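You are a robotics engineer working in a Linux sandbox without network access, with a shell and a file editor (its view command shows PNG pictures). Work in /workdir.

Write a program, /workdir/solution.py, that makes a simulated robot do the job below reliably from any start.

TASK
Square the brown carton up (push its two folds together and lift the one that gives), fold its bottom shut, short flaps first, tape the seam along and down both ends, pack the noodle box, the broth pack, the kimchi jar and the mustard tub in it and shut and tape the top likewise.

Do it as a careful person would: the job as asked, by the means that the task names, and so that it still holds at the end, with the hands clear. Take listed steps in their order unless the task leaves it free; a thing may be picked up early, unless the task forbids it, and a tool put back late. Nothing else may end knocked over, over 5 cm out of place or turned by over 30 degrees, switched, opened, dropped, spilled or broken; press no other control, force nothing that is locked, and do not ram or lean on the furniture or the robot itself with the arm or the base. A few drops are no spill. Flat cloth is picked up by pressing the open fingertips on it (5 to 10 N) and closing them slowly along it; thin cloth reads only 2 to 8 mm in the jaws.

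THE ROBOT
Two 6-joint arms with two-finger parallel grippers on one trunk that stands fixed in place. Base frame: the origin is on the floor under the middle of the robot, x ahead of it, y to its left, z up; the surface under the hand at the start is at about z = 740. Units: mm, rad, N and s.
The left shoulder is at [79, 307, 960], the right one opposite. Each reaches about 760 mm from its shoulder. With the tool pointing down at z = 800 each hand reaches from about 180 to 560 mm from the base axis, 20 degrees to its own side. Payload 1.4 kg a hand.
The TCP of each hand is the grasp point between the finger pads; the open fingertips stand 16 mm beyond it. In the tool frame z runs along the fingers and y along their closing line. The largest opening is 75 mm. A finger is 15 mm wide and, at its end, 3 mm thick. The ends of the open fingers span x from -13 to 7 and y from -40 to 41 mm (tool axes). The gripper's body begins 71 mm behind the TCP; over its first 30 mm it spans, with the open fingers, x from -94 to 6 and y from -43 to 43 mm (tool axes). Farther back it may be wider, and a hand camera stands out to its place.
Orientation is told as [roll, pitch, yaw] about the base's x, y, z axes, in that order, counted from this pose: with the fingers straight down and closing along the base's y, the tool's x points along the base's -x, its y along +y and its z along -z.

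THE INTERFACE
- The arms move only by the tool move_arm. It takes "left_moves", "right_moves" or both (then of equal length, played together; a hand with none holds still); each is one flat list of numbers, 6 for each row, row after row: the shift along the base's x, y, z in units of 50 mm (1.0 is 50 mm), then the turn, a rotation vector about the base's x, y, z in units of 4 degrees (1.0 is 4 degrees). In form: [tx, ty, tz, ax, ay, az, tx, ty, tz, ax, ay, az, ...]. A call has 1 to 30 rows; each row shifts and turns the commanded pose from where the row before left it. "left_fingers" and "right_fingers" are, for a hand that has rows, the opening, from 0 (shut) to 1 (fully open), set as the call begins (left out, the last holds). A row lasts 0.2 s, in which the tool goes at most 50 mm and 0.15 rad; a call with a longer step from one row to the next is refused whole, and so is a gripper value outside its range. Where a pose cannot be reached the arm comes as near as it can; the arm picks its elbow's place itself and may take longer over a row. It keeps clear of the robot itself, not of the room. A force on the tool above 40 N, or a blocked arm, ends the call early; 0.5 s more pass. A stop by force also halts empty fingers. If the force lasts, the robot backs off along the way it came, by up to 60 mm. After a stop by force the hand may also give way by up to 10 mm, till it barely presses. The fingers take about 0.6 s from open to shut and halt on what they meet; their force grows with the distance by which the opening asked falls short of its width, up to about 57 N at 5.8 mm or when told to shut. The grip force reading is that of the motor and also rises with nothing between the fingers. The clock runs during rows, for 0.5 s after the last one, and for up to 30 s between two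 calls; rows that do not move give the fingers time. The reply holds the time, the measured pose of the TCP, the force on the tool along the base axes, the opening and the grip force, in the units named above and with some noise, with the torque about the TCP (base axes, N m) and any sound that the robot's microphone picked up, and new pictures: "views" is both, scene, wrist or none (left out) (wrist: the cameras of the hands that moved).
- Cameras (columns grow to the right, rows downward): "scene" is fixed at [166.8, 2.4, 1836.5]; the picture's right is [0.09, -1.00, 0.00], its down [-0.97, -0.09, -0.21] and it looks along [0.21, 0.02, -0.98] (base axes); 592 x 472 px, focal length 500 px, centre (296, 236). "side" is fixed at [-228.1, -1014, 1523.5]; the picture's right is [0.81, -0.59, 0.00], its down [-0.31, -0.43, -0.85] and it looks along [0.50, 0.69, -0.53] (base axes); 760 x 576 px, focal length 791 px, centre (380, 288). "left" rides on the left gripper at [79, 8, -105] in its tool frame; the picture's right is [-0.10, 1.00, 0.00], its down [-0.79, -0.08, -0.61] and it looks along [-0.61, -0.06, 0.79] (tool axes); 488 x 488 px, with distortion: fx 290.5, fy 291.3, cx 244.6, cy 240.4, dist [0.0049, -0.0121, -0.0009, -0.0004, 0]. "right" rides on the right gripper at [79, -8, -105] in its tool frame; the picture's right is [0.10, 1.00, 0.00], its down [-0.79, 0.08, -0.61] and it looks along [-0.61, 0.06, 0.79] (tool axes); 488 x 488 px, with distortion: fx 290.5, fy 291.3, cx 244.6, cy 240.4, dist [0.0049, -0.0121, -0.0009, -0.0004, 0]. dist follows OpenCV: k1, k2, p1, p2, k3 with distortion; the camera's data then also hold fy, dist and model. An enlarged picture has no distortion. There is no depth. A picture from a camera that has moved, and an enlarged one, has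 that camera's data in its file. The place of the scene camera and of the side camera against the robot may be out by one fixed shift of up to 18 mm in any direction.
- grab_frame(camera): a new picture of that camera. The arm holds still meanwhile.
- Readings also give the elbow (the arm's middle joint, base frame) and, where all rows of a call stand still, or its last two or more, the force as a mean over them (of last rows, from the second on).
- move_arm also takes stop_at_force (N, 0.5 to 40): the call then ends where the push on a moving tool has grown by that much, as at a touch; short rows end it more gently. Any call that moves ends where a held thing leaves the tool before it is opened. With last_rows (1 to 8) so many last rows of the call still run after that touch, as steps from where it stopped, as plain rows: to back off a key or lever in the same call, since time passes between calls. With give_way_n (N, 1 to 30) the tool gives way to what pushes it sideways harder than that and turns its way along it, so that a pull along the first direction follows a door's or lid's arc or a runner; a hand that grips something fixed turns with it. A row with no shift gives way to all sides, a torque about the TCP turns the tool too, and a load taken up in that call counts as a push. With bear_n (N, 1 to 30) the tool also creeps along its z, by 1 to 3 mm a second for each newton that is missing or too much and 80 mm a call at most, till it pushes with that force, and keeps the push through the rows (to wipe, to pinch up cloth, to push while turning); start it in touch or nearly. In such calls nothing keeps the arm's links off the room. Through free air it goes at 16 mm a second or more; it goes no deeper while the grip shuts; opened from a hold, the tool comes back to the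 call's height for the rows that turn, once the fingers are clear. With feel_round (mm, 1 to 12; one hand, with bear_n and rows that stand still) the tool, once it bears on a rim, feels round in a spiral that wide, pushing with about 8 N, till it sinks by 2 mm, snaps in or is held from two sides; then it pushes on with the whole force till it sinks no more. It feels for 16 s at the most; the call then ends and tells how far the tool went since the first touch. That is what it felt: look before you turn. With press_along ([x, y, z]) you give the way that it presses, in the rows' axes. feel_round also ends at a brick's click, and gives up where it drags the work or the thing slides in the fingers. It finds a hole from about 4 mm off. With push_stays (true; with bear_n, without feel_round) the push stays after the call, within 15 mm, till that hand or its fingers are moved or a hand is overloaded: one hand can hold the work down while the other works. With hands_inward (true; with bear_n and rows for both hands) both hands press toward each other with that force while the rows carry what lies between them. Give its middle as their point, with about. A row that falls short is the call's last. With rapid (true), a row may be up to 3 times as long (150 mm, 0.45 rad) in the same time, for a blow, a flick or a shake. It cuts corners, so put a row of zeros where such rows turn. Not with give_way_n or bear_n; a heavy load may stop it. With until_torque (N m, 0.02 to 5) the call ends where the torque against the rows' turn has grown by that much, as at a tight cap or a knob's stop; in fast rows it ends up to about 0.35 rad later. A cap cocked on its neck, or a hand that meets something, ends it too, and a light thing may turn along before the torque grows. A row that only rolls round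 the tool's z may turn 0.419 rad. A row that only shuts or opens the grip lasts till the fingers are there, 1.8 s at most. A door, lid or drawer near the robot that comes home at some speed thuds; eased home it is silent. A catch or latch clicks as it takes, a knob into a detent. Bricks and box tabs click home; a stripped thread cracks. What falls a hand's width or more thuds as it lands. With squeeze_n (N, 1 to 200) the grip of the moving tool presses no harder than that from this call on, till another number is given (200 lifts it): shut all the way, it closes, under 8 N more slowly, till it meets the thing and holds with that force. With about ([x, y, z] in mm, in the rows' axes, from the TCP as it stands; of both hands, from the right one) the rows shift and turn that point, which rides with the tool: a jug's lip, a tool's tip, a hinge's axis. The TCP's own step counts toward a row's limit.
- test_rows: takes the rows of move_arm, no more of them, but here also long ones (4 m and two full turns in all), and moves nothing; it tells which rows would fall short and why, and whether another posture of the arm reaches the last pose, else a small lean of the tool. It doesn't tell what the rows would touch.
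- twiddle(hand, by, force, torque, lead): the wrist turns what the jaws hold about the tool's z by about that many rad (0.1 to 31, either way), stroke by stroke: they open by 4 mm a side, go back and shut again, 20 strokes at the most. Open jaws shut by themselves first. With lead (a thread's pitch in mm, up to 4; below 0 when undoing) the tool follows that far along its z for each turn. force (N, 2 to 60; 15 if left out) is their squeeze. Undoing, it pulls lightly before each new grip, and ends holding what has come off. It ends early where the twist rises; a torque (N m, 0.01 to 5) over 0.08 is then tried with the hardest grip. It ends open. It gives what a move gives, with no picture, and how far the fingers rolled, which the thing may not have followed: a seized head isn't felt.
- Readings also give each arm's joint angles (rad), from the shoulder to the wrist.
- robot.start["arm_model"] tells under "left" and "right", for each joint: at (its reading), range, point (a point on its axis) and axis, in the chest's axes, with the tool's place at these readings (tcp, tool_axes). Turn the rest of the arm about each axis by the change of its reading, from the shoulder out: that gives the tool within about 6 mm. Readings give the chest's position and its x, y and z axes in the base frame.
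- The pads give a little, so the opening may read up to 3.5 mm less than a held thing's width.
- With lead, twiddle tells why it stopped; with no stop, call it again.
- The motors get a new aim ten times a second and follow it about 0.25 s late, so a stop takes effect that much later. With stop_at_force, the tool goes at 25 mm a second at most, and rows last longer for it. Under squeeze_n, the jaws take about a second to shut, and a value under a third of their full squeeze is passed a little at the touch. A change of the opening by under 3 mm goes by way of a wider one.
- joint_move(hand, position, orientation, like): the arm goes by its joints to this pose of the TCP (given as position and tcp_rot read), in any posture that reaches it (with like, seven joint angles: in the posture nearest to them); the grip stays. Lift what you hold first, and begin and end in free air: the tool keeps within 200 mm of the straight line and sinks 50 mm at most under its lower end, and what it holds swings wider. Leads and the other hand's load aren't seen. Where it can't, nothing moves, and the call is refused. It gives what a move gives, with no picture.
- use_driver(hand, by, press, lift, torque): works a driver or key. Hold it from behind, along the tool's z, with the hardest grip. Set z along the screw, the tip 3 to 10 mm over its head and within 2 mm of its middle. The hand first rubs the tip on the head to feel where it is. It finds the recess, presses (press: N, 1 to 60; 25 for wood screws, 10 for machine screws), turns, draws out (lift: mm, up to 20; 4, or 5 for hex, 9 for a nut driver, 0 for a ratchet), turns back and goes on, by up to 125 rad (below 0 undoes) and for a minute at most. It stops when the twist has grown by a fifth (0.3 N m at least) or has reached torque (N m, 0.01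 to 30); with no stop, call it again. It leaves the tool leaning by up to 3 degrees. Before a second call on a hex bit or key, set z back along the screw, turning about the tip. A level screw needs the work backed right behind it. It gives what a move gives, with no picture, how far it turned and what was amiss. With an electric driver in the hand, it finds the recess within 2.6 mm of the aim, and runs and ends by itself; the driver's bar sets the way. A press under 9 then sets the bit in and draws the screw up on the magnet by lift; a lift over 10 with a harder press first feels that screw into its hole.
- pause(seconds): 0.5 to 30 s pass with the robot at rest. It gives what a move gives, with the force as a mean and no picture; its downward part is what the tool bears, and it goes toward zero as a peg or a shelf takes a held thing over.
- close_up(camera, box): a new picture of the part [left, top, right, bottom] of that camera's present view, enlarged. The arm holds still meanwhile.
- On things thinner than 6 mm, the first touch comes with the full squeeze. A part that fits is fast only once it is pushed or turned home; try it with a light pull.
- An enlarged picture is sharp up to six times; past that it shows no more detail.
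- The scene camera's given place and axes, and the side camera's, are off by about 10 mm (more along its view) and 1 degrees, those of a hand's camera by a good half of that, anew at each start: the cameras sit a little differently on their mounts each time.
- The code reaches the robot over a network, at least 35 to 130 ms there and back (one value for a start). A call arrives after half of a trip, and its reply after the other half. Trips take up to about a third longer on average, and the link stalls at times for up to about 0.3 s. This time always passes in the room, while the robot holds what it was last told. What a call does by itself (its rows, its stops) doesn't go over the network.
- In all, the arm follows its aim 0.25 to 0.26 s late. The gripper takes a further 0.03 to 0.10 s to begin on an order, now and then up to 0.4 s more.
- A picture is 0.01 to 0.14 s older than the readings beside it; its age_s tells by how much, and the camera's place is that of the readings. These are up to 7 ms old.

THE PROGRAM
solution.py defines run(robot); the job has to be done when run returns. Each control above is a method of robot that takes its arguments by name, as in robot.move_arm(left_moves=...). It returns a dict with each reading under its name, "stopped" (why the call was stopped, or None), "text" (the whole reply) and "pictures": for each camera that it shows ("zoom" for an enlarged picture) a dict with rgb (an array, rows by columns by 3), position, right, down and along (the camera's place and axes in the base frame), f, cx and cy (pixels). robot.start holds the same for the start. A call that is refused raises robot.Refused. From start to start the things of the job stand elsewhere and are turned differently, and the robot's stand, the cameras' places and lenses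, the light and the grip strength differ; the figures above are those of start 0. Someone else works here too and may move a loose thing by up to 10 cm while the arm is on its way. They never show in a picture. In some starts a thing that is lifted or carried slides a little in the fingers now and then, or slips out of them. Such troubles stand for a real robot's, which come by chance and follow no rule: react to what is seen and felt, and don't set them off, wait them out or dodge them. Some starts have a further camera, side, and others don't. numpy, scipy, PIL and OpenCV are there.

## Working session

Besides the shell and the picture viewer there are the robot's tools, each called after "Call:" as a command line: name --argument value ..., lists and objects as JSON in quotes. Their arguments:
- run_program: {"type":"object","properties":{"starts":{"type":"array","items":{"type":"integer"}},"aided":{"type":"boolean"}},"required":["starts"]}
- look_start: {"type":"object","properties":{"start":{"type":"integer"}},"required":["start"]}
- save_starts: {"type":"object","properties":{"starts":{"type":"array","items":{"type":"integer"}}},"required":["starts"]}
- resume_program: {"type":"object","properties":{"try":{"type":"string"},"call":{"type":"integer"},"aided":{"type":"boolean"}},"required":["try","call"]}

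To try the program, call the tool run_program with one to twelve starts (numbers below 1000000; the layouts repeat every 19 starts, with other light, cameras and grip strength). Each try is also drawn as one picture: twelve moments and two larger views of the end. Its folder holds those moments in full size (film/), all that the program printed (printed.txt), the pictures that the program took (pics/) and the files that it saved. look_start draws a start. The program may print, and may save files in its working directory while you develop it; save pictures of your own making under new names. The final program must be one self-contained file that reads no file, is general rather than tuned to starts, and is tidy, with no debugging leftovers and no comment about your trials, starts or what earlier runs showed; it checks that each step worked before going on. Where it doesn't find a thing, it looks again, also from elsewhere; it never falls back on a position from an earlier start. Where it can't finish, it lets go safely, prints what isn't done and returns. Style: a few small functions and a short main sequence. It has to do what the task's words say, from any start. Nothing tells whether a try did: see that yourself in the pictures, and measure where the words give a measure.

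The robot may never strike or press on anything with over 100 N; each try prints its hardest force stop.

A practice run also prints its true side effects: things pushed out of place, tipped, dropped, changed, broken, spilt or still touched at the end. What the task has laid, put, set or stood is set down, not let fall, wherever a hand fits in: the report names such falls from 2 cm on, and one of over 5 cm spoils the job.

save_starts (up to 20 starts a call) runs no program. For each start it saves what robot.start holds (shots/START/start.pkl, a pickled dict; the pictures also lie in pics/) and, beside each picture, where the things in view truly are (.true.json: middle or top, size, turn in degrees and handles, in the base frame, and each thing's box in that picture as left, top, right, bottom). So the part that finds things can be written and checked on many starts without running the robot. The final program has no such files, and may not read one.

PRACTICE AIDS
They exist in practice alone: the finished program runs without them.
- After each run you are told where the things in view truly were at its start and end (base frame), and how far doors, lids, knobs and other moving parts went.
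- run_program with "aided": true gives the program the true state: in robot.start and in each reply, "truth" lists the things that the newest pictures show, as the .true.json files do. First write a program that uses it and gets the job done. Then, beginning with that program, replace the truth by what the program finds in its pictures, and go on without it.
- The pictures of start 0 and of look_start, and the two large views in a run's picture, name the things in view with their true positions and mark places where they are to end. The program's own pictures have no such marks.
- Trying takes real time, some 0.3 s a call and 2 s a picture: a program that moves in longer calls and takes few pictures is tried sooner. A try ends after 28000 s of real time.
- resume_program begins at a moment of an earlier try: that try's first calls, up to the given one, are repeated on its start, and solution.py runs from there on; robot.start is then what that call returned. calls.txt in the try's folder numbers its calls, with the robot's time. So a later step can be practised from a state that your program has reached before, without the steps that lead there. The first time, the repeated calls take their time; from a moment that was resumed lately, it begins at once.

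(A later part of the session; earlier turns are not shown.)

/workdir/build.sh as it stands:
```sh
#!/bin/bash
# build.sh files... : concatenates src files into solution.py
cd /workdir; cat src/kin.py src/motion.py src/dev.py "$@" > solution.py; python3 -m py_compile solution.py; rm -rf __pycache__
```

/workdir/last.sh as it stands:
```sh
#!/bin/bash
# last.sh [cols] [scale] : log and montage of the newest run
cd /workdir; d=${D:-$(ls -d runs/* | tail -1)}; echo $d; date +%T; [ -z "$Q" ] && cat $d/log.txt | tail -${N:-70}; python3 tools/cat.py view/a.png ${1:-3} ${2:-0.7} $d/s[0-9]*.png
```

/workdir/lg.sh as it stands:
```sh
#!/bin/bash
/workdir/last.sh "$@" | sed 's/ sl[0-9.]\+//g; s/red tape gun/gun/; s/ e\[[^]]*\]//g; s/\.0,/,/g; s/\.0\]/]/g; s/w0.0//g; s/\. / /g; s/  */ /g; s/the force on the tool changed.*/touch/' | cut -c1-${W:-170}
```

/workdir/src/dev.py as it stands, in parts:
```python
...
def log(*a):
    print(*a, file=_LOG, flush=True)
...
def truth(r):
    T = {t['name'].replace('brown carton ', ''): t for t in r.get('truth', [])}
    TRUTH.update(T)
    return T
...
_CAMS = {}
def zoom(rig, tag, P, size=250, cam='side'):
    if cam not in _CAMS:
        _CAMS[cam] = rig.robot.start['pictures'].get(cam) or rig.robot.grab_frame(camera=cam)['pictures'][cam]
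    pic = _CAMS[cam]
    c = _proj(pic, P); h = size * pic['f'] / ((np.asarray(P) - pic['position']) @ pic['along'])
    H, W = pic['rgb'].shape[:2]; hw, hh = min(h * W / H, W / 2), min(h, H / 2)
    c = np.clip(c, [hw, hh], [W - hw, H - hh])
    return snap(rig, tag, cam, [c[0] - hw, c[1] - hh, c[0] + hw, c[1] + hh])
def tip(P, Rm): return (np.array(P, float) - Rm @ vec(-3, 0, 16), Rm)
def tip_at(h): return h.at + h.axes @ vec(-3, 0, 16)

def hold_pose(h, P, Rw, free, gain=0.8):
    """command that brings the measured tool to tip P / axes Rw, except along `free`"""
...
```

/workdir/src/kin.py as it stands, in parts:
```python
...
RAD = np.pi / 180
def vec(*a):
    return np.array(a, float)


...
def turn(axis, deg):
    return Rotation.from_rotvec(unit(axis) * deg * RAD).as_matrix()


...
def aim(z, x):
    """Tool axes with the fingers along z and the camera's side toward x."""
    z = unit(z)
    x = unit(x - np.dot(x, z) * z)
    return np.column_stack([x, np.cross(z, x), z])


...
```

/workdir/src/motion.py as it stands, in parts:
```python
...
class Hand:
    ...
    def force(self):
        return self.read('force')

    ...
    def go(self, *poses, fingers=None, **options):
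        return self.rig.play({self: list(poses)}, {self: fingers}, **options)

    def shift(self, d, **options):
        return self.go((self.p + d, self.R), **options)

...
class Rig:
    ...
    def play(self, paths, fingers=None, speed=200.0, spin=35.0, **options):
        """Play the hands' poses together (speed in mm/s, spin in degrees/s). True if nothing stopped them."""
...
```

```bash
cd /workdir && N=120 ./lg.sh | grep -v "^ t" | head -40; grep -B4 TRUTH $(ls -d runs/* | tail -1)/log.txt | cut -c1-190 | head -40
```

```text
runs/017_start6
19:40:53
z0 [np.float64(740.630247773467), np.float64(746.2773259807634)]
TRY 1.5 6.7
TRUTH k13 rW=2 lW=2 bW=178 lB=0 rB=-0 fB=0 bB=0 lT=0 rT=-0 brown carton [397, -41, 744] yaw-90.0 tilt1 gun [490, -385, 769] yaw-1.0 tilt0
178.0 [array([392.2, 67.7, 740.9]), array([ 393.6, -297.3, 759.6])]
TRY 1.5 5
TRUTH k13 rW=2 lW=2 bW=178 lB=0 rB=-0 fB=0 bB=0 lT=0 rT=-0 brown carton [398, -41, 744] yaw-90.0 tilt1 gun [490, -385, 769] yaw-1.0 tilt0
178.0 [array([392.6, 67.3, 740.3]), array([ 394.3, -297.9, 758.8])]
TRY 1.5 8.5
TRUTH k13 rW=4 lW=4 bW=176 lB=0 rB=-0 fB=0 bB=0 lT=0 rT=-0 brown carton [396, -40, 743] yaw-90.0 tilt0 gun [490, -385, 769] yaw-1.0 tilt0
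176.3 [array([391.8, 68.7, 740.5]), array([ 393.1, -296.2, 761.4])]
TRY 3 7.5
TRUTH k13 rW=2 lW=2 bW=178 lB=0 rB=-0 fB=0 bB=0 lT=0 rT=-0 brown carton [395, -40, 744] yaw-90.0 tilt1 gun [490, -385, 769] yaw-1.0 tilt0
177.9 [array([391.6, 68.6, 741.4]), array([ 393.3, -296.5, 759.4])]
TRY 0.5 6
TRUTH k13 rW=2 lW=2 bW=178 lB=0 rB=-0 fB=0 bB=0 lT=0 rT=-0 brown carton [395, -42, 744] yaw-91.0 tilt1 gun [490, -385, 769] yaw-1.0 tilt0
178.0 [array([392.2, 66.6, 739.8]), array([ 393.6, -298 , 759 ])]
(660, 1242, 3)
  t18.9 l p[384  76 754] e[-1. 22. -9.] er6.2 F[-3. 14. 13.] w0.0 sl0.91 | r p[ 385 -303  770] e[  7. -28. -11.] er8.8 F[  1. -11.  -2.] w0.0 sl0.86 
  t19.7 l p[384  75 754] e[ -1.  25. -10.] er7.0 F[-2. 16. 15.] w0.0 sl0.90 | r p[ 386 -303  772] e[  8. -31. -12.] er10.2 F[  0. -12.   1.] w0.0 sl0.86 
  t20.4 l p[384  74 754] e[ -1.  28. -11.] er7.9 F[-2. 17. 13.] w0.0 sl0.91 | r p[ 386 -303  773] e[  9. -34. -13.] er11.3 F[  0. -13.  -0.] w0.0 sl0.86 
  t21.2 l p[384  73 754] e[ -1.  31. -12.] er8.7 F[-0. 19. 17.] w0.0 sl0.91 | r p[ 386 -303  773] e[ 10. -38. -15.] er12.4 F[  0. -14.  -0.] w0.0 sl0.85 
TRUTH k13 rW=2 lW=2 bW=178 lB=0 rB=-0 fB=0 bB=0 lT=0 rT=-0 brown carton [397.0, -41.0, 744.0] yaw-90.0 tilt1 red tape gun [490.0, -385.0, 769.0] yaw-1.0 tilt0
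--
  t33.5 l p[384  75 754] e[ 0. 23. -9.] er6.3 F[ 0. 15. 12.] w0.0 sl0.90 | r p[ 385 -304  768] e[  6. -29. -11.] er8.9 F[ -0. -11.  -2.] w0.0 sl0.85 
  t34.3 l p[384  74 754] e[  1.  25. -10.] er7.2 F[-2. 16. 15.] w0.0 sl0.90 | r p[ 386 -304  771] e[  8. -32. -13.] er10.2 F[  2. -12.  -0.] w0.0 sl0.85 
  t35.1 l p[384  74 754] e[  1.  29. -11.] er8.2 F[-3. 18. 14.] w0.0 sl0.91 | r p[ 385 -304  770] e[  8. -35. -15.] er11.6 F[  1. -14.  -0.] w0.0 sl0.85 
  t35.9 l p[385  73 754] e[  1.  31. -13.] er9.2 F[-5. 19. 18.] w0.0 sl0.91 | r p[ 386 -303  772] e[ 10. -39. -16.] er12.7 F[ -1. -13.   1.] w0.0 sl0.86 
TRUTH k13 rW=2 lW=2 bW=178 lB=0 rB=-0 fB=0 bB=0 lT=0 rT=-0 brown carton [398.0, -41.0, 744.0] yaw-90.0 tilt1 red tape gun [490.0, -385.0, 769.0] yaw-1.0 tilt0
--
  t47.8 l p[384  76 754] e[ 0. 23. -9.] er6.8 F[-2. 15. 13.] w0.0 sl0.90 | r p[ 386 -302  771] e[  8. -27. -11.] er9.1 F[  0. -11.  -1.] w0.0 sl0.85 
  t48.6 l p[384  75 754] e[  0.  26. -10.] er7.3 F[-3. 16. 15.] w0.0 sl0.90 | r p[ 386 -302  774] e[  9. -31. -12.] er10.2 F[  1. -11.  -0.] w0.0 sl0.85 
  t49.4 l p[384  75 754] e[  0.  29. -12.] er8.5 F[-4. 19. 15.] w0.0 sl0.91 | r p[ 385 -302  775] e[ 10. -34. -14.] er11.3 F[ -0. -12.   0.] w0.0 sl0.85 
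  t50.2 l p[384  74 754] e[  0.  32. -13.] er9.4 F[-2. 17. 15.] w0.0 sl0.91 | r p[ 385 -302  774] e[ 10. -37. -15.] er12.1 F[ -1. -13.   2.] w0.0 sl0.86 
TRUTH k13 rW=4 lW=4 bW=176 lB=0 rB=-0 fB=0 bB=0 lT=0 rT=-0 brown carton [396.0, -40.0, 743.0] yaw-90.0 tilt0 red tape gun [490.0, -385.0, 769.0] yaw-1.0 tilt0
--
  t62.4 l p[383  76 754] e[ -5.  23. -11.] er6.9 F[-3. 13. 11.] w0.0 sl0.90 | r p[ 386 -303  767] e[  9. -27. -10.] er8.8 F[  0. -10.   0.] w0.0 sl0.85 
  t63.2 l p[384  76 755] e[ -4.  26. -13.] er7.6 F[-3. 12.  6.] w0.0 sl0.91 | r p[ 385 -303  769] e[  9. -31. -11.] er10.0 F[ -2. -10.   1.] w0.0 sl0.85 
  t64.0 l p[384  75 755] e[ -4.  29. -15.] er8.4 F[-2. 15.  6.] w0.0 sl0.91 | r p[ 386 -302  770] e[ 10. -34. -14.] er11.2 F[  1. -14.  -1.] w0.0 sl0.85 
  t64.9 l p[384  74 755] e[ -5.  32. -17.] er9.4 F[-3. 17.  9.] w0.0 sl0.91 | r p[ 386 -302  773] e[ 11. -37. -16.] er12.3 F[ -1. -15.   0.] w0.0 sl0.85 
TRUTH k13 rW=2 lW=2 bW=178 lB=0 rB=-0 fB=0 bB=0 lT=0 rT=-0 brown carton [395.0, -40.0, 744.0] yaw-90.0 tilt1 red tape gun [490.0, -385.0, 769.0] yaw-1.0 tilt0
--
  t76.9 l p[385  74 753] e[ 3. 22. -5.] er6.2 F[-3. 17. 20.] w0.0 sl0.90 | r p[ 386 -304  772] e[  9. -29. -10.] er9.3 F[  1. -12.   0.] w0.0 sl0.85 
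  t77.7 l p[384  73 753] e[ 3. 25. -7.] er7.1 F[-4. 19. 21.] w0.0 sl0.90 | r p[ 386 -304  772] e[ 10. -32. -12.] er10.3 F[  0. -14.   0.] w0.0 sl0.85 
  t78.5 l p[385  73 753] e[ 4. 29. -8.] er7.8 F[-4. 19. 20.] w0.0 sl0.90 | r p[ 386 -304  772] e[ 11. -36. -14.] er11.5 F[ -0. -14.  -1.] w0.0 sl0.85 
  t79.3 l p[384  72 753] e[ 4. 32. -9.] er8.8 F[-4. 22. 22.] w0.0 sl0.91 | r p[ 386 -304  772] e[ 12. -39. -15.] er12.6 F[  0. -17.  -0.] w0.0 sl0.85 
TRUTH k13 rW=2 lW=2 bW=178 lB=0 rB=-0 fB=0 bB=0 lT=0 rT=-0 brown carton [395.0, -42.0, 744.0] yaw-91.0 tilt1 red tape gun [490.0, -385.0, 769.0] yaw-1.0 tilt0
```

```bash
cd /workdir
cat > exp/e5.py <<'E'
def run(robot):
    global TRACE
    TRACE = lambda *a: None
    rig = Rig(robot); L, R = rig.left, rig.right
    x = 392.
    C = (x, -100, 800)
    yl = 75
    rig.play({L: [tip((x, 88, 900), aim((0.3, -0.38, -0.85), -X))], R: [tip((x, -312, 900), aim((0.3, 0.38, -0.85), -X))]}, {L: 0, R: 0})
    trials = [(.38, 0, 0, 0), (.38, 4, 0, 0), (.38, 8, 0, 0), (.38, 0, .38, 12), (.38, 0, .38, 17), (.38, 0, .38, 22), (.38, 4, .38, 12), (.38, 4, .38, 17), (.38, 4, .38, 22), (.38, 8, .38, 17), (0, 0, .38, 17), (.38, 4, .38, 7)]
    for tl, wl, tr, wr in trials:
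        RL = aim((0.3, -tl, -0.85), -X)
        RR = aim((0.3, tr, -0.85), -X)
        PL, PR = vec(x, yl + 8 + wl / 2, 762), vec(x, yl - 370 - 9 - wr / 2, 765)
        rig.play({L: [tip(PL, RL)], R: [tip(PR, RR)]}, {L: wl / 75, R: wr / 75}, speed=80)
        for h in (L, R):
            h.shift(-40 * Z, speed=12, stop_at_force=3)
        want = {h: (tip_at(h) + (1.0 * Z if h is R else 0), Rw) for h, Rw in ((L, RL), (R, RR))}
        f0 = L.force, R.force
        up = 0
        for k in range(30):
            f = -R.force[1]
            paths = {}
            if f > 13 or up: up += 4
            if up > 16: break
            for h, s in ((L, -1), (R, 1)):
                P, Rw = want[h]
                p, Rn = hold_pose(h, P + (up if h is R else 0) * Z, Rw, Y)
                if h is L and L.force[2] > 8: p[2] = max(p[2], h.p[2] + 0.5)
                paths[h] = [(p + s * (4 if abs(h.force[1]) < 14 else 1) * Y, Rn)]
            if not rig.play(paths, speed=40): break
        T = truth(robot.grab_frame(camera='scene'))
        log((tl, wl, tr, wr), 'angle', T['back wall']['now'], T['brown carton']['centre'], 'k', k, 'F', np.round(L.force), np.round(R.force), 'f0', np.round(f0[0]), np.round(f0[1]))
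        yl = T['brown carton']['centre'][1] + 110
        rig.play({L: [(L.p, L.R)], R: [(R.p - 16 * Z, R.R)]})
        rig.play({L: [tip(tip_at(L) + 8 * Y + 4 * Z, RL)], R: [tip(tip_at(R) - 10 * Y + 4 * Z, RR)]}, speed=50)
        rig.play({L: [(L.p + 20 * Z, RL)], R: [(R.p + 20 * Z, RR)]})
        yl = truth(robot.grab_frame(camera='scene'))['brown carton']['centre'][1] + 110
E
./build.sh exp/e5.py
```

```text
(no output)
```

Call:
run_program --starts '[6]' --aided true

```text
start 6: the program ran to its end; ended at 268 s after 281 calls; force stops 1, the hardest at 46 N; side effects: none; picture: runs/018_start6/film.png
truly, at the start (base frame, mm): brown carton middle [396.0, -35.0, 742.0], turned -90.0 degrees; noodle box middle [411.0, 259.0, 757.0], turned -8.0 degrees; brown carton inside top [346.0, -35.0, 818.0], turned -90.0 degrees; broth pack middle [429.0, 158.0, 772.0], turned -113.0 degrees; kimchi jar middle [604.0, 205.0, 770.0], turned -64.0 degrees; mustard tub middle [568.0, 332.0, 760.0], turned -113.0 degrees; brown carton front bottom flap middle [302.0, -35.0, 742.0], turned to 0.0 degrees (shut 90.0, open 0.0); brown carton left bottom flap middle [306.0, 0.0, 748.0], turned to 0.0 degrees (shut 90.0, open 0.0); brown carton back bottom flap middle [301.0, -185.0, 751.0], turned to 0.0 degrees (shut 90.0, open 0.0); brown carton left wall middle [396.0, 0.0, 748.0], turned to 2.0 degrees (shut 90.0, open 0.0); brown carton right bottom flap middle [305.0, -220.0, 744.0], turned to -0.0 degrees (shut 90.0, open 0.0); brown carton back wall middle [395.0, -185.0, 751.0], turned to 178.0 degrees (shut 90.0, open 0.0); splash pan middle [375.0, 410.0, 749.0], turned -78.0 degrees; brown carton right wall middle [395.0, -221.0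, 744.0], turned to 2.0 degrees (shut 90.0, open 0.0); brown carton left top flap middle [486.0, -1.0, 748.0], turned to 0.0 degrees (shut 90.0, open 0.0); brown carton front top flap middle [490.0, -36.0, 742.0], turned to 0.0 degrees (shut 90.0, open 0.0)
truly, at the end (base frame, mm): brown carton middle [451.0, 40.0, 742.0], turned -93.0 degrees; noodle box middle [412.0, 296.0, 757.0], turned 7.0 degrees; brown carton inside top [401.0, 42.0, 819.0], turned -93.0 degrees; broth pack middle [449.0, 240.0, 772.0], turned -92.0 degrees; kimchi jar middle [604.0, 205.0, 770.0], turned -64.0 degrees; mustard tub middle [568.0, 332.0, 760.0], turned -113.0 degrees; brown carton left bottom flap middle [362.0, 79.0, 748.0], turned to 0.4 degrees (shut 90.0, open 0.0); brown carton right bottom flap middle [352.0, -141.0, 744.0], turned to 0.1 degrees (shut 90.0, open 0.0); brown carton left wall middle [452.0, 75.0, 748.0], turned to 2.0 degrees (shut 90.0, open 0.0); brown carton right wall middle [442.0, -145.0, 744.0], turned to 2.0 degrees (shut 90.0, open 0.0); brown carton front bottom flap middle [357.0, 44.0, 742.0], turned to -0.0 degrees (shut 90.0, open 0.0); brown carton back bottom flap middle [350.0, -105.0, 751.0], turned to 0.1 degrees (shut 90.0, open 0.0); brown carton back wall middle [444.0, -110.0, 751.0], turned to 178.0 degrees (shut 90.0, open 0.0); brown carton left top flap middle [542.0, 71.0, 748.0], turned to 0.0 degrees (shut 90.0, open 0.0); brown carton right top flap middle [532.0, -149.0, 744.0], turned to 0.0 degrees (shut 90.0, open 0.0); brown carton front top flap middle [544.0, 36.0, 742.0], turned to 0.1 degrees (shut 90.0, open 0.0)
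truly, parts that move: brown carton front bottom flap turns from 90 (shut) to 0 (open) degrees: 0 at the start, 0 to 0.2 on the way, -0 at the end; brown carton left bottom flap turns from 90 (shut) to 0 (open) degrees: 0 at the start, 0 to 0.4 on the way, 0.4 at the end; brown carton back bottom flap turns from 90 (shut) to 0 (open) degrees: 0 at the start, 0 to 0.1 on the way, 0.1 at the end; brown carton left wall turns from 90 (shut) to 0 (open) degrees: 2 at the start, 2 to 2.1 on the way, 2 at the end; brown carton right bottom flap turns from 90 (shut) to 0 (open) degrees: -0 at the start, -0.1 to 0.1 on the way, 0.1 at the end; brown carton back wall turns from 90 (shut) to 0 (open) degrees: 178 at the start, 178 to 178 on the way, 178 at the end; brown carton right wall turns from 90 (shut) to 0 (open) degrees: 2 at the start, 2 to 2 on the way, 2 at the end; brown carton left top flap turns from 90 (shut) to 0 (open) degrees: 0 at the start, 0 to 0 on the way, 0 at the end
```

```bash
cd /workdir && cat $(ls -d runs/* | tail -1)/log.txt | cut -c1-190
```

```text
(0.38, 0, 0, 0) angle 178.0 [400.0, -34.0, 746.0] k 18 F [-4. 17. 16.] [ -2. -16.   1.] f0 [-0.  0.  1.] [-0.  1.  2.]
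(0.38, 4, 0, 0) angle 178.0 [401.0, -34.0, 746.0] k 16 F [-2. 17. 16.] [ -1. -16.  -0.] f0 [ 0. -0. -0.] [0. 0. 2.]
(0.38, 8, 0, 0) angle 178.0 [403.0, -31.0, 746.0] k 17 F [-5. 18. 17.] [ -0. -15.   0.] f0 [-1.  1. -0.] [-0.  1.  2.]
(0.38, 0, 0.38, 12) angle 178.0 [406.0, -14.0, 748.0] k 14 F [-2.  7. 10.] [ 0. -8. -1.] f0 [-0.  1. -0.] [0. 0. 1.]
(0.38, 0, 0.38, 17) angle 178.0 [426.0, 106.0, 742.0] k 29 F [-1.  0.  0.] [-2. -1.  1.] f0 [-1.  0. -0.] [0. 0. 1.]
(0.38, 0, 0.38, 22) angle 178.0 [432.0, 97.0, 742.0] k 11 F [-0.  2.  6.] [-0. -0.  0.] f0 [-0.  1.  0.] [ 0. -0.  1.]
(0.38, 4, 0.38, 12) angle 178.0 [434.0, 89.0, 746.0] k 13 F [-3. 14. 13.] [  1. -13.  -2.] f0 [ 1.  1. -1.] [-0. -1.  3.]
(0.38, 4, 0.38, 17) angle 178.0 [439.0, 77.0, 745.0] k 12 F [-4. 19. 22.] [  1. -14.   0.] f0 [-1. -0.  1.] [-0. -0.  1.]
(0.38, 4, 0.38, 22) angle 178.0 [444.0, 61.0, 746.0] k 12 F [-4. 15. 17.] [ -1. -13.  -0.] f0 [-0.  1.  1.] [ 0. -0.  1.]
(0.38, 8, 0.38, 17) angle 178.0 [446.0, 51.0, 745.0] k 14 F [-3. 18. 18.] [ -0. -15.  -1.] f0 [0. 2. 1.] [0. 0. 1.]
(0, 0, 0.38, 17) angle 178.0 [447.0, 47.0, 745.0] k 14 F [ 1.  9. 12.] [ -0. -12.  -0.] f0 [-1.  1.  1.] [0. 0. 1.]
(0.38, 4, 0.38, 7) angle 178.0 [452.0, 44.0, 745.0] k 13 F [-4. 15. 12.] [  1. -13.  -2.] f0 [0. 0. 1.] [ 0. -0.  2.]
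```

```bash
cd /workdir
grep -n close_up runs/017_start6/calls.txt | cut -c1-100; head -3 runs/017_start6/calls.txt | cut -c1-200
cat > exp/e6.py <<'E'
def run(robot):
    rig = Rig(robot); L, R = rig.left, rig.right
    L.p, L.R = L.at - vec(0, 32, -13), turn(-X, 9.4) @ L.axes
    R.p, R.R = R.at - vec(10, -37, -15), turn(X, 12.1) @ R.axes
    RL, RR = L.axes, R.axes
    PL, PR = tip_at(L), tip_at(R)
    C = (392, -100, 800)
    th0 = 4
    for th in (7, 10, 15, 20, 30, 40, 50, 60, 70, 80, 90, 95):
        P = PR + 150 * vec(0, np.cos(th0 * RAD) - np.cos(th * RAD), np.sin(th * RAD) - np.sin(th0 * RAD))
        extra = min(th - 4, 16) * 0.5
        for _ in range(2):
            rig.play({L: [hold_pose(L, PL + extra * Y / 2, RL, 0 * Y, 0.6)], R: [hold_pose(R, P - extra * Y / 2, RR, 0 * Y, 1.0)]}, speed=60)
        if th in (10, 20, 60, 90, 95): zoom(rig, 'a%d' % th, C)
    R.shift(vec(0, -60, 20), speed=40)
    zoom(rig, 'free', C)
    robot.pause(seconds=5)
    zoom(rig, 'free5', C)
E
./build.sh exp/e6.py
```

```text
22:22 21.3 s close_up
40:40 35.9 s close_up
58:58 50.2 s close_up
76:76 64.9 s close_up
94:94 79.3 s close_up
1 2.2 s move_arm
2 3.6 s move_arm
3 5.5 s move_arm
```

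Call:
resume_program --try "017_start6" --call 58 --aided true

```text
start 6: the program ran to its end; ended at 80 s after 34 calls; force stops 0; side effects: carton left is still touched; picture: runs/019_start6/film.png
truly, at the start (base frame, mm): brown carton middle [396.0, -35.0, 742.0], turned -90.0 degrees; noodle box middle [411.0, 259.0, 757.0], turned -8.0 degrees; brown carton inside top [346.0, -35.0, 818.0], turned -90.0 degrees; broth pack middle [429.0, 158.0, 772.0], turned -113.0 degrees; kimchi jar middle [604.0, 205.0, 770.0], turned -64.0 degrees; mustard tub middle [568.0, 332.0, 760.0], turned -113.0 degrees; brown carton front bottom flap middle [302.0, -35.0, 742.0], turned to 0.0 degrees (shut 90.0, open 0.0); brown carton left bottom flap middle [306.0, 0.0, 748.0], turned to 0.0 degrees (shut 90.0, open 0.0); brown carton back bottom flap middle [301.0, -185.0, 751.0], turned to 0.0 degrees (shut 90.0, open 0.0); brown carton left wall middle [396.0, 0.0, 748.0], turned to 2.0 degrees (shut 90.0, open 0.0); brown carton right bottom flap middle [305.0, -220.0, 744.0], turned to -0.0 degrees (shut 90.0, open 0.0); brown carton back wall middle [395.0, -185.0, 751.0], turned to 178.0 degrees (shut 90.0, open 0.0); splash pan middle [375.0, 410.0, 749.0], turned -78.0 degrees; brown carton right wall middle [395.0, -221.0, 744.0], turned to 2.0 degrees (shut 90.0, open 0.0); brown carton left top flap middle [486.0, -1.0, 748.0], turned to 0.0 degrees (shut 90.0, open 0.0); brown carton front top flap middle [490.0, -36.0, 742.0], turned to 0.0 degrees (shut 90.0, open 0.0)
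truly, at the end (base frame, mm): brown carton middle [395.0, -47.0, 742.0], turned -90.0 degrees; noodle box middle [411.0, 259.0, 757.0], turned -8.0 degrees; brown carton inside top [346.0, -48.0, 818.0], turned -90.0 degrees; broth pack middle [430.0, 158.0, 772.0], turned -113.0 degrees; kimchi jar middle [604.0, 205.0, 770.0], turned -64.0 degrees; mustard tub middle [568.0, 332.0, 760.0], turned -113.0 degrees; brown carton left wall middle [395.0, 11.0, 798.0], turned to 45.3 degrees (shut 90.0, open 0.0); brown carton back wall middle [396.0, -153.0, 852.0], turned to 134.7 degrees (shut 90.0, open 0.0); brown carton left bottom flap middle [305.0, 11.0, 798.0], turned to 0.0 degrees (shut 90.0, open 0.0); brown carton back bottom flap middle [302.0, -153.0, 852.0], turned to 0.0 degrees (shut 90.0, open 0.0); brown carton left top flap middle [485.0, 12.0, 798.0], turned to 0.0 degrees (shut 90.0, open 0.0); brown carton right wall middle [397.0, -212.0, 796.0], turned to 45.3 degrees (shut 90.0, open 0.0); brown carton back top flap middle [490.0, -152.0, 852.0], turned to 0.0 degrees (shut 90.0, open 0.0); brown carton front bottom flap middle [301.0, -48.0, 742.0], turned to 0.1 degrees (shut 90.0, open 0.0); brown carton right bottom flap middle [307.0, -212.0, 796.0], turned to -0.0 degrees (shut 90.0, open 0.0); brown carton front top flap middle [489.0, -47.0, 742.0], turned to 0.4 degrees (shut 90.0, open 0.0)
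truly, parts that move: brown carton front bottom flap turns from 90 (shut) to 0 (open) degrees: 0 at the start, 0 to 0.1 on the way, 0.1 at the end; brown carton left bottom flap turns from 90 (shut) to 0 (open) degrees: 0 at the start, 0 to 0 on the way, 0 at the end; brown carton back bottom flap turns from 90 (shut) to 0 (open) degrees: 0 at the start, 0 to 0 on the way, 0 at the end; brown carton left wall turns from 90 (shut) to 0 (open) degrees: 2 at the start, 2 to 103.7 on the way, 45.3 at the end; brown carton right bottom flap turns from 90 (shut) to 0 (open) degrees: -0 at the start, -0 to -0 on the way, -0 at the end; brown carton back wall turns from 90 (shut) to 0 (open) degrees: 178 at the start, 76.3 to 178 on the way, 134.7 at the end; brown carton right wall turns from 90 (shut) to 0 (open) degrees: 2 at the start, 2 to 103.7 on the way, 45.3 at the end; brown carton left top flap turns from 90 (shut) to 0 (open) degrees: 0 at the start, 0 to 0 on the way, 0 at the end
```

```bash
cd /workdir && ./lg.sh 3 0.6
```

```text
runs/019_start6
20:00:20
 t51.0 l p[384 74 754] er9.4 F[-2 17 12.] | r p[ 385 -302 781] er12.1 F[ 1 -12 -0.] 
 t51.8 l p[384 74 752] er9.3 F[-1 16 13.] | r p[ 386 -301 783] er12.2 F[ 1 -12 -0.] 
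 t52.6 l p[384 74 752] er9.3 F[-1 15 10.] | r p[ 385 -300 791] er11.7 F[ 0 -13 -0.] 
 t53.4 l p[384 74 753] er9.2 F[ 2 12 4.] | r p[ 385 -300 792] er11.3 F[ -1 -12 0.] 
TRUTH a10 rW=12 lW=12 bW=168 lB=0 rB=-0 fB=0 bB=0 lT=0 bT=0 brown carton [396, -40, 742] yaw-90.0 tilt0 gun [490, -385, 769] yaw-1.0 tilt0
 t54.4 l p[384 75 753] er8.9 F[ 3 10 0.] | r p[ 383 -299 803] er10.7 F[ -0 -11 -0.] 
 t55.1 l p[384 75 753] er8.9 F[ 2 9 -0.] | r p[ 386 -298 804] er10.0 F[ 1 -11 1.] 
 t55.9 l p[381 76 754] er8.5 F[ 0 10 -1.] | r p[ 385 -293 816] er9.3 F[ -0 -10 1.] 
 t56.7 l p[380 75 754] er8.1 F[-1 10 -2.] | r p[ 384 -294 818] er7.8 F[ 1 -8 1.] 
TRUTH a20 rW=22 lW=22 bW=158 lB=0 rB=-0 fB=0 bB=0 lT=0 fT=0 bT=0 brown carton [391, -40, 742] yaw-90.0 tilt0
 t57.8 l p[381 76 754] er7.7 F[ 2 8 -1.] | r p[ 385 -283 840] er6.8 F[ 0 -8 3.] 
 t58.6 l p[382 75 754] er7.5 F[ 0 7 -1.] | r p[ 385 -283 841] er5.9 F[-1 -6 3.] 
 t59.6 l p[385 75 756] er6.6 F[-1 7 -2.] | r p[ 383 -270 860] er5.3 F[ 0 -6 1.] 
 t60.4 l p[386 75 756] er6.1 F[-2 6 -2.] | r p[ 384 -269 861] er5.1 F[-1 -5 1.] 
 t61.3 l p[384 75 754] er5.7 F[ 0 5 -2.] | r p[ 385 -250 880] er4.2 F[ 1 -6 3.] 
 t62.3 l p[384 74 755] er5.2 F[ 0 6 -2.] | r p[ 386 -250 881] er3.5 F[ 1 -4 2.] 
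 t63.3 l p[386 75 756] er4.7 F[-1 4 -2.] | r p[ 385 -232 893] er3.1 F[-0 -5 3.] 
 t64.1 l p[385 75 756] er4.2 F[-2 5 -1.] | r p[ 385 -230 894] er3.3 F[ 0 -5 3.] 
TRUTH a60 rW=63 lW=63 bW=117 lB=0 rB=-0 fB=0 bB=0 lT=0 rT=-0 bT=0 brown carton [395, -44, 744] yaw-90.0 tilt1
 t65.4 l p[385 75 757] er3.6 F[ 1 2 -2.] | r p[ 384 -206 904] er3.1 F[ 1 -3 -0.] 
 t66.2 l p[385 75 756] er2.9 F[ 1 1 -2.] | r p[ 385 -207 906] er3.0 F[-0 -1 0.] 
 t67.3 l p[383 75 755] er2.8 F[-2 3 -1.] | r p[ 384 -183 912] er3.0 F[-0 -2 1.] 
 t68.1 l p[385 75 755] er2.5 F[ 1 1 -1.] | r p[ 386 -182 914] er2.7 F[-1 -1 0.] 
 t69.3 l p[382 79 753] er2.9 F[-2 4 -2.] | r p[ 385 -159 912] er3.6 F[-1 -4 2.] 
 t70.1 l p[383 79 753] er3.4 F[-1 4 -2.] | r p[ 387 -158 914] er3.8 F[-1 -4 0.] 
TRUTH a90 rW=91 lW=91 bW=89 lB=0 rB=-0 fB=0 bB=0 lT=0 rT=-0 bT=0 brown carton [394, -44, 743] yaw-89.0 tilt1
 t71.2 l p[384 78 754] er3.1 F[ 1 5 -1.] | r p[ 383 -145 912] er4.3 F[ 1 -5 1.] 
 t72.0 l p[384 78 754] er2.9 F[ 0 5 -2.] | r p[ 383 -144 913] er4.9 F[ 1 -4 1.] 
TRUTH a95 rW=104 lW=104 bW=76 lB=0 rB=-0 fB=0 bB=0 lT=0 rT=-0 bT=0 brown carton [391, -64, 746] yaw-91.0 tilt1
 t74.2 r p[ 385 -194 936] er2.8 F[ 1 0 -0.] 
TRUTH free rW=45 lW=45 bW=135 lB=0 rB=-0 fB=0 bB=0 lT=0 fT=0 bT=0 brown carton [395, -47, 742] yaw-90.0 tilt0
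TRUTH free5 rW=45 lW=45 bW=135 lB=0 rB=-0 fB=0 bB=0 lT=0 fT=0 bT=0 brown carton [395, -47, 742] yaw-90.0 tilt0
(1038, 1368, 3)
```

View /workdir/view/a.png

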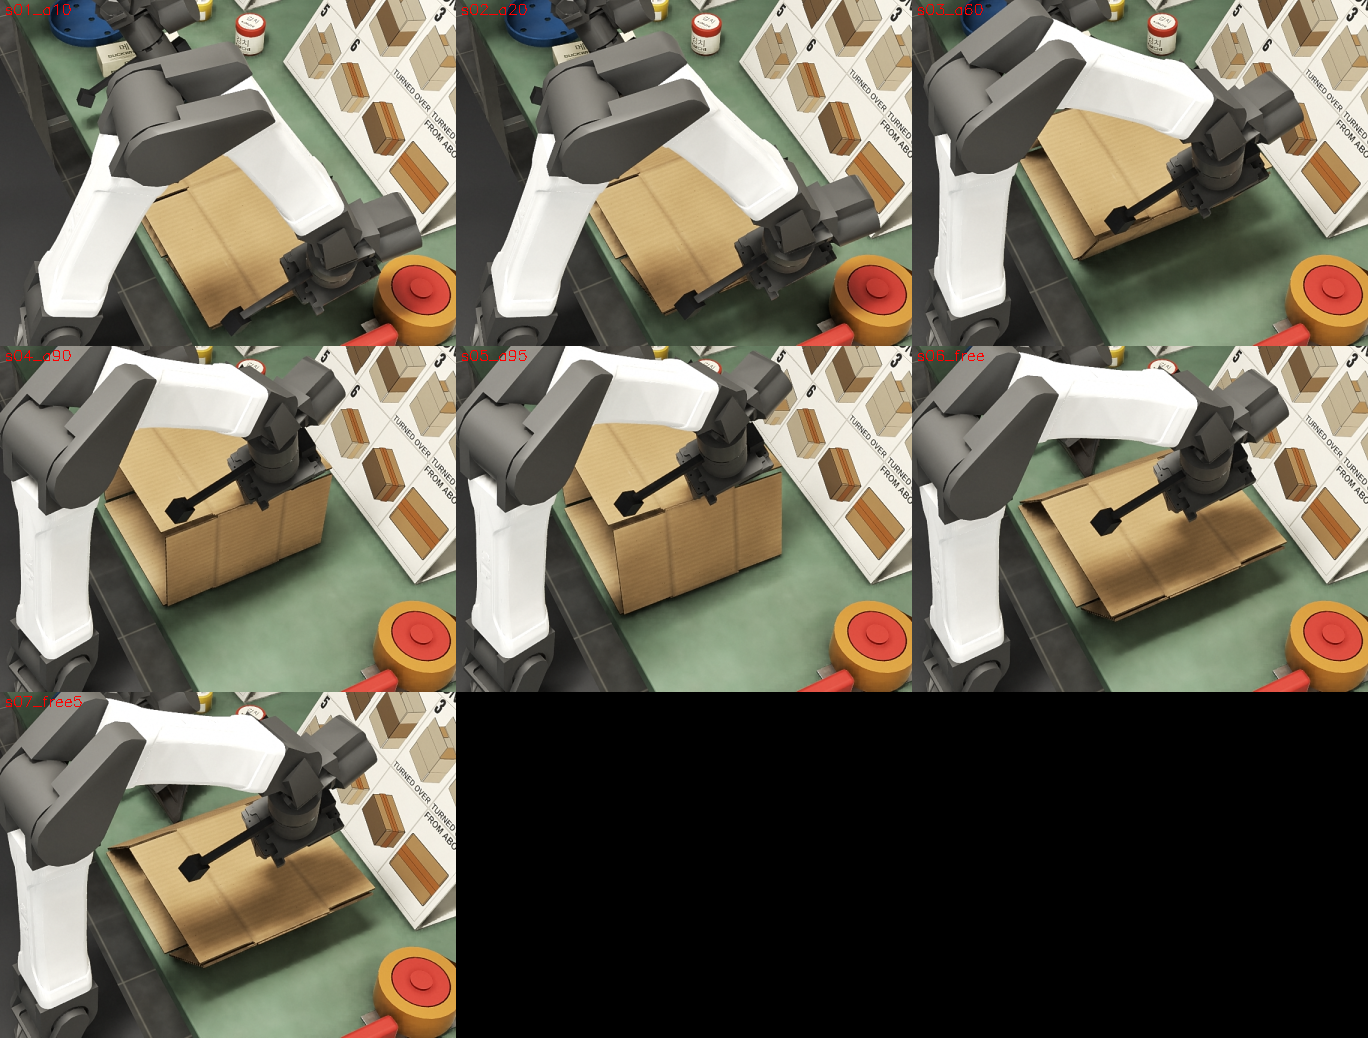

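```bash
cd /workdir
ls runs/006_start6; cat tools/rect.py; python3 - <<'E'
import pickle,cv2,numpy as np
for n in ('gun','gunhead'):
    d=pickle.load(open(f'runs/006_start6/{n}.pkl','rb'))
    print(type(d), {k:(v if k!='rgb' else v.shape) for k,v in d.items()} if isinstance(d,dict) else len(d))
E
```

```text
calls.txt
film
film.png
gun.pkl
gunhead.pkl
log.txt
pics
printed.txt
s01_gun.png
s02_gunhead.png
s03_touch.png
s04_a8.png
s05_a20.png
s06_a50.png
s07_a90.png
s08_free.png
solution.py
import pickle,sys,numpy as np,cv2
out=pickle.load(open(sys.argv[1],'rb')); ims=[]
for name,(pic,p,R) in out.items():
    a=R[:,1] if abs(R[:,0]@pic['along'])>abs(R[:,1]@pic['along']) else R[:,0]
    s=2.0; xs=np.arange(-150,130,1/s); zs=np.arange(-330,40,1/s)
    A,B=np.meshgrid(xs,zs); P=p+A[...,None]*a+B[...,None]*R[:,2]-pic['position']
    if name.startswith('alongx'): P=P-20*R[:,0]
    w=P@pic['along']; im=cv2.remap(pic['rgb'],(pic['cx']+pic['f']*(P@pic['right'])/w).astype('f4'),(pic['cy']+pic['f']*(P@pic['down'])/w).astype('f4'),1)
    im=(255*(im/255.)**0.55).astype('u1')
    for x in range(-150,130,50): cv2.line(im,(int((x+150)*s),0),(int((x+150)*s),2000),(255,0,0),1); cv2.putText(im,str(x),(int((x+150)*s),12),0,.4,(255,0,0))
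    for z in range(-300,40,50): cv2.line(im,(0,int((z+330)*s)),(2000,int((z+330)*s)),(255,0,0),1); cv2.putText(im,str(z),(0,int((z+330)*s)),0,.4,(255,0,0))
    ims.append(im)
cv2.imwrite('view/a.png',np.hstack(ims)[...,::-1])
<class 'dict'> {'position': array([ 651.5,  117.8, 1682.4]), 'right': array([-0.4584,  0.8888,  0.    ]), 'down': array([ 0.8396,  0.433 , -0.3281]), 'along': array([-0.2916, -0.1504, -0.9446]), 'f': 1366.6, 'cx': 813.1, 'cy': 311.0, 'age_s': 0.017, 'rgb': (472, 592, 3)}
<class 'dict'> {'position': array([ 651.5,  117.8, 1682.4]), 'right': array([-0.4584,  0.8888,  0.    ]), 'down': array([ 0.8396,  0.433 , -0.3281]), 'along': array([-0.2916, -0.1504, -0.9446]), 'f': 3732.6, 'cx': 1977.8, 'cy': 51.8, 'age_s': 0.041, 'rgb': (472, 592, 3)}
```

```bash
cd /workdir && cat > exp/e7.py <<'E'
def wz(rig, tag, cam, P, size):
    _CAMS.pop(cam, None)
    _CAMS[cam] = rig.robot.grab_frame(camera=cam)['pictures'][cam]
    T, pic = zoom(rig, tag, P, size, cam)
    pickle.dump(pic, open(tag + '.pkl', 'wb'))
    return T
def run(robot):
    rig = Rig(robot); L, R = rig.left, rig.right
    Rd = aim(-Z, -X)
    R.go((vec(440, -400, 900), Rd))
    T = wz(rig, 'all', 'right', (490, -385, 770), 170)
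    log(T['red tape gun'])
    R.go((vec(500, -400, 850), aim((0.1, 0, -1), -X)))
    wz(rig, 'head', 'right', (600, -385, 770), 70)
    R.go((vec(560, -480, 830), aim((0.3, 0.4, -1), (-0.5, -1, 0))))
    wz(rig, 'headR', 'right', (600, -385, 770), 70)
    R.go((vec(540, -400, 900), aim((0.3, 0, -1), -X)), (vec(560, -310, 830), aim((0.3, -0.4, -1), (-0.5, 1, 0))))
    wz(rig, 'headL', 'right', (600, -385, 770), 70)
    R.go((vec(440, -400, 900), Rd))
    zoom(rig, 'sc', (520, -385, 770), 130, 'scene')
    zoom(rig, 'sd', (590, -385, 770), 80, 'side')
E
./build.sh exp/e7.py
```

```text
(no output)
```

Call:
run_program --starts '[6]' --aided true

```text
start 6: the program ran to its end; ended at 14 s after 15 calls; force stops 0; side effects: none; picture: runs/020_start6/film.png
truly, at the start (base frame, mm): brown carton middle [396.0, -35.0, 742.0], turned -90.0 degrees; noodle box middle [411.0, 259.0, 757.0], turned -8.0 degrees; brown carton inside top [346.0, -35.0, 818.0], turned -90.0 degrees; broth pack middle [429.0, 158.0, 772.0], turned -113.0 degrees; kimchi jar middle [604.0, 205.0, 770.0], turned -64.0 degrees; mustard tub middle [568.0, 332.0, 760.0], turned -113.0 degrees; brown carton front bottom flap middle [302.0, -35.0, 742.0], turned to 0.0 degrees (shut 90.0, open 0.0); brown carton left bottom flap middle [306.0, 0.0, 748.0], turned to 0.0 degrees (shut 90.0, open 0.0); brown carton back bottom flap middle [301.0, -185.0, 751.0], turned to 0.0 degrees (shut 90.0, open 0.0); brown carton left wall middle [396.0, 0.0, 748.0], turned to 2.0 degrees (shut 90.0, open 0.0); brown carton right bottom flap middle [305.0, -220.0, 744.0], turned to -0.0 degrees (shut 90.0, open 0.0); brown carton back wall middle [395.0, -185.0, 751.0], turned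 to 178.0 degrees (shut 90.0, open 0.0); splash pan middle [375.0, 410.0, 749.0], turned -78.0 degrees; brown carton right wall middle [395.0, -221.0, 744.0], turned to 2.0 degrees (shut 90.0, open 0.0); brown carton left top flap middle [486.0, -1.0, 748.0], turned to 0.0 degrees (shut 90.0, open 0.0); brown carton front top flap middle [490.0, -36.0, 742.0], turned to 0.0 degrees (shut 90.0, open 0.0)
truly, at the end (base frame, mm): brown carton middle [396.0, -35.0, 742.0], turned -90.0 degrees; noodle box middle [411.0, 259.0, 757.0], turned -8.0 degrees; brown carton inside top [346.0, -35.0, 818.0], turned -90.0 degrees; broth pack middle [429.0, 158.0, 772.0], turned -113.0 degrees; kimchi jar middle [604.0, 205.0, 770.0], turned -64.0 degrees; mustard tub middle [568.0, 332.0, 760.0], turned -113.0 degrees; red tape gun middle [490.0, -385.0, 769.0], turned -1.0 degrees; brown carton right top flap middle [485.0, -221.0, 744.0], turned to -0.0 degrees (shut 90.0, open 0.0); brown carton right wall middle [395.0, -221.0, 744.0], turned to 2.0 degrees (shut 90.0, open 0.0); brown carton back top flap middle [489.0, -186.0, 751.0], turned to 0.0 degrees (shut 90.0, open 0.0); brown carton back wall middle [395.0, -185.0, 751.0], turned to 178.0 degrees (shut 90.0, open 0.0); brown carton right bottom flap middle [305.0, -220.0, 744.0], turned to -0.0 degrees (shut 90.0, open 0.0); brown carton back bottom flap middle [301.0, -185.0, 751.0], turned to 0.0 degrees (shut 90.0, open 0.0); splash pan middle [375.0, 410.0, 749.0], turned -78.0 degrees; brown carton left bottom flap middle [306.0, 0.0, 748.0], turned to 0.0 degrees (shut 90.0, open 0.0); brown carton left wall middle [396.0, 0.0, 748.0], turned to 2.0 degrees (shut 90.0, open 0.0)
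truly, parts that move: brown carton front bottom flap turns from 90 (shut) to 0 (open) degrees: 0 at the start, 0 to 0 on the way, 0 at the end; brown carton left bottom flap turns from 90 (shut) to 0 (open) degrees: 0 at the start, 0 to 0 on the way, 0 at the end; brown carton back bottom flap turns from 90 (shut) to 0 (open) degrees: 0 at the start, 0 to 0 on the way, 0 at the end; brown carton left wall turns from 90 (shut) to 0 (open) degrees: 2 at the start, 2 to 2 on the way, 2 at the end; brown carton right bottom flap turns from 90 (shut) to 0 (open) degrees: -0 at the start, -0 to -0 on the way, -0 at the end; brown carton back wall turns from 90 (shut) to 0 (open) degrees: 178 at the start, 178 to 178 on the way, 178 at the end; brown carton right wall turns from 90 (shut) to 0 (open) degrees: 2 at the start, 2 to 2 on the way, 2 at the end; brown carton left top flap turns from 90 (shut) to 0 (open) degrees: 0 at the start, 0 to 0 on the way, 0 at the end
```

```bash
cd /workdir && W=300 ./lg.sh 3 1 | grep -v TRUTH
```

```text
runs/020_start6
20:03:05
 t2.6 r p[ 440 -401 899] er0.4 F[-2 1 -1.] w75.1 
{'name': 'gun', 'centre': [490, -385, 769], 'size': [307, 125, 58], 'yaw': -1, 'tilt': 0, 'foot_top_z': [740, 798], 'handles': [[396, -401, 769]]}
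 t3.7 r p[ 498 -402 851] er0.3 F[-3 1 -0.] w75.1 
 t6.6 r p[ 560 -480 830] er0.2 F[ 2 -1 -0.] w75.1 
 t11.3 r p[ 559 -309 830] er0.4 F[-2 -0 -0.] w75.1 
 t14.1 r p[ 441 -400 900] er0.4 F[-2 1 -1.] w75.1 
(1152, 2280, 3)
```

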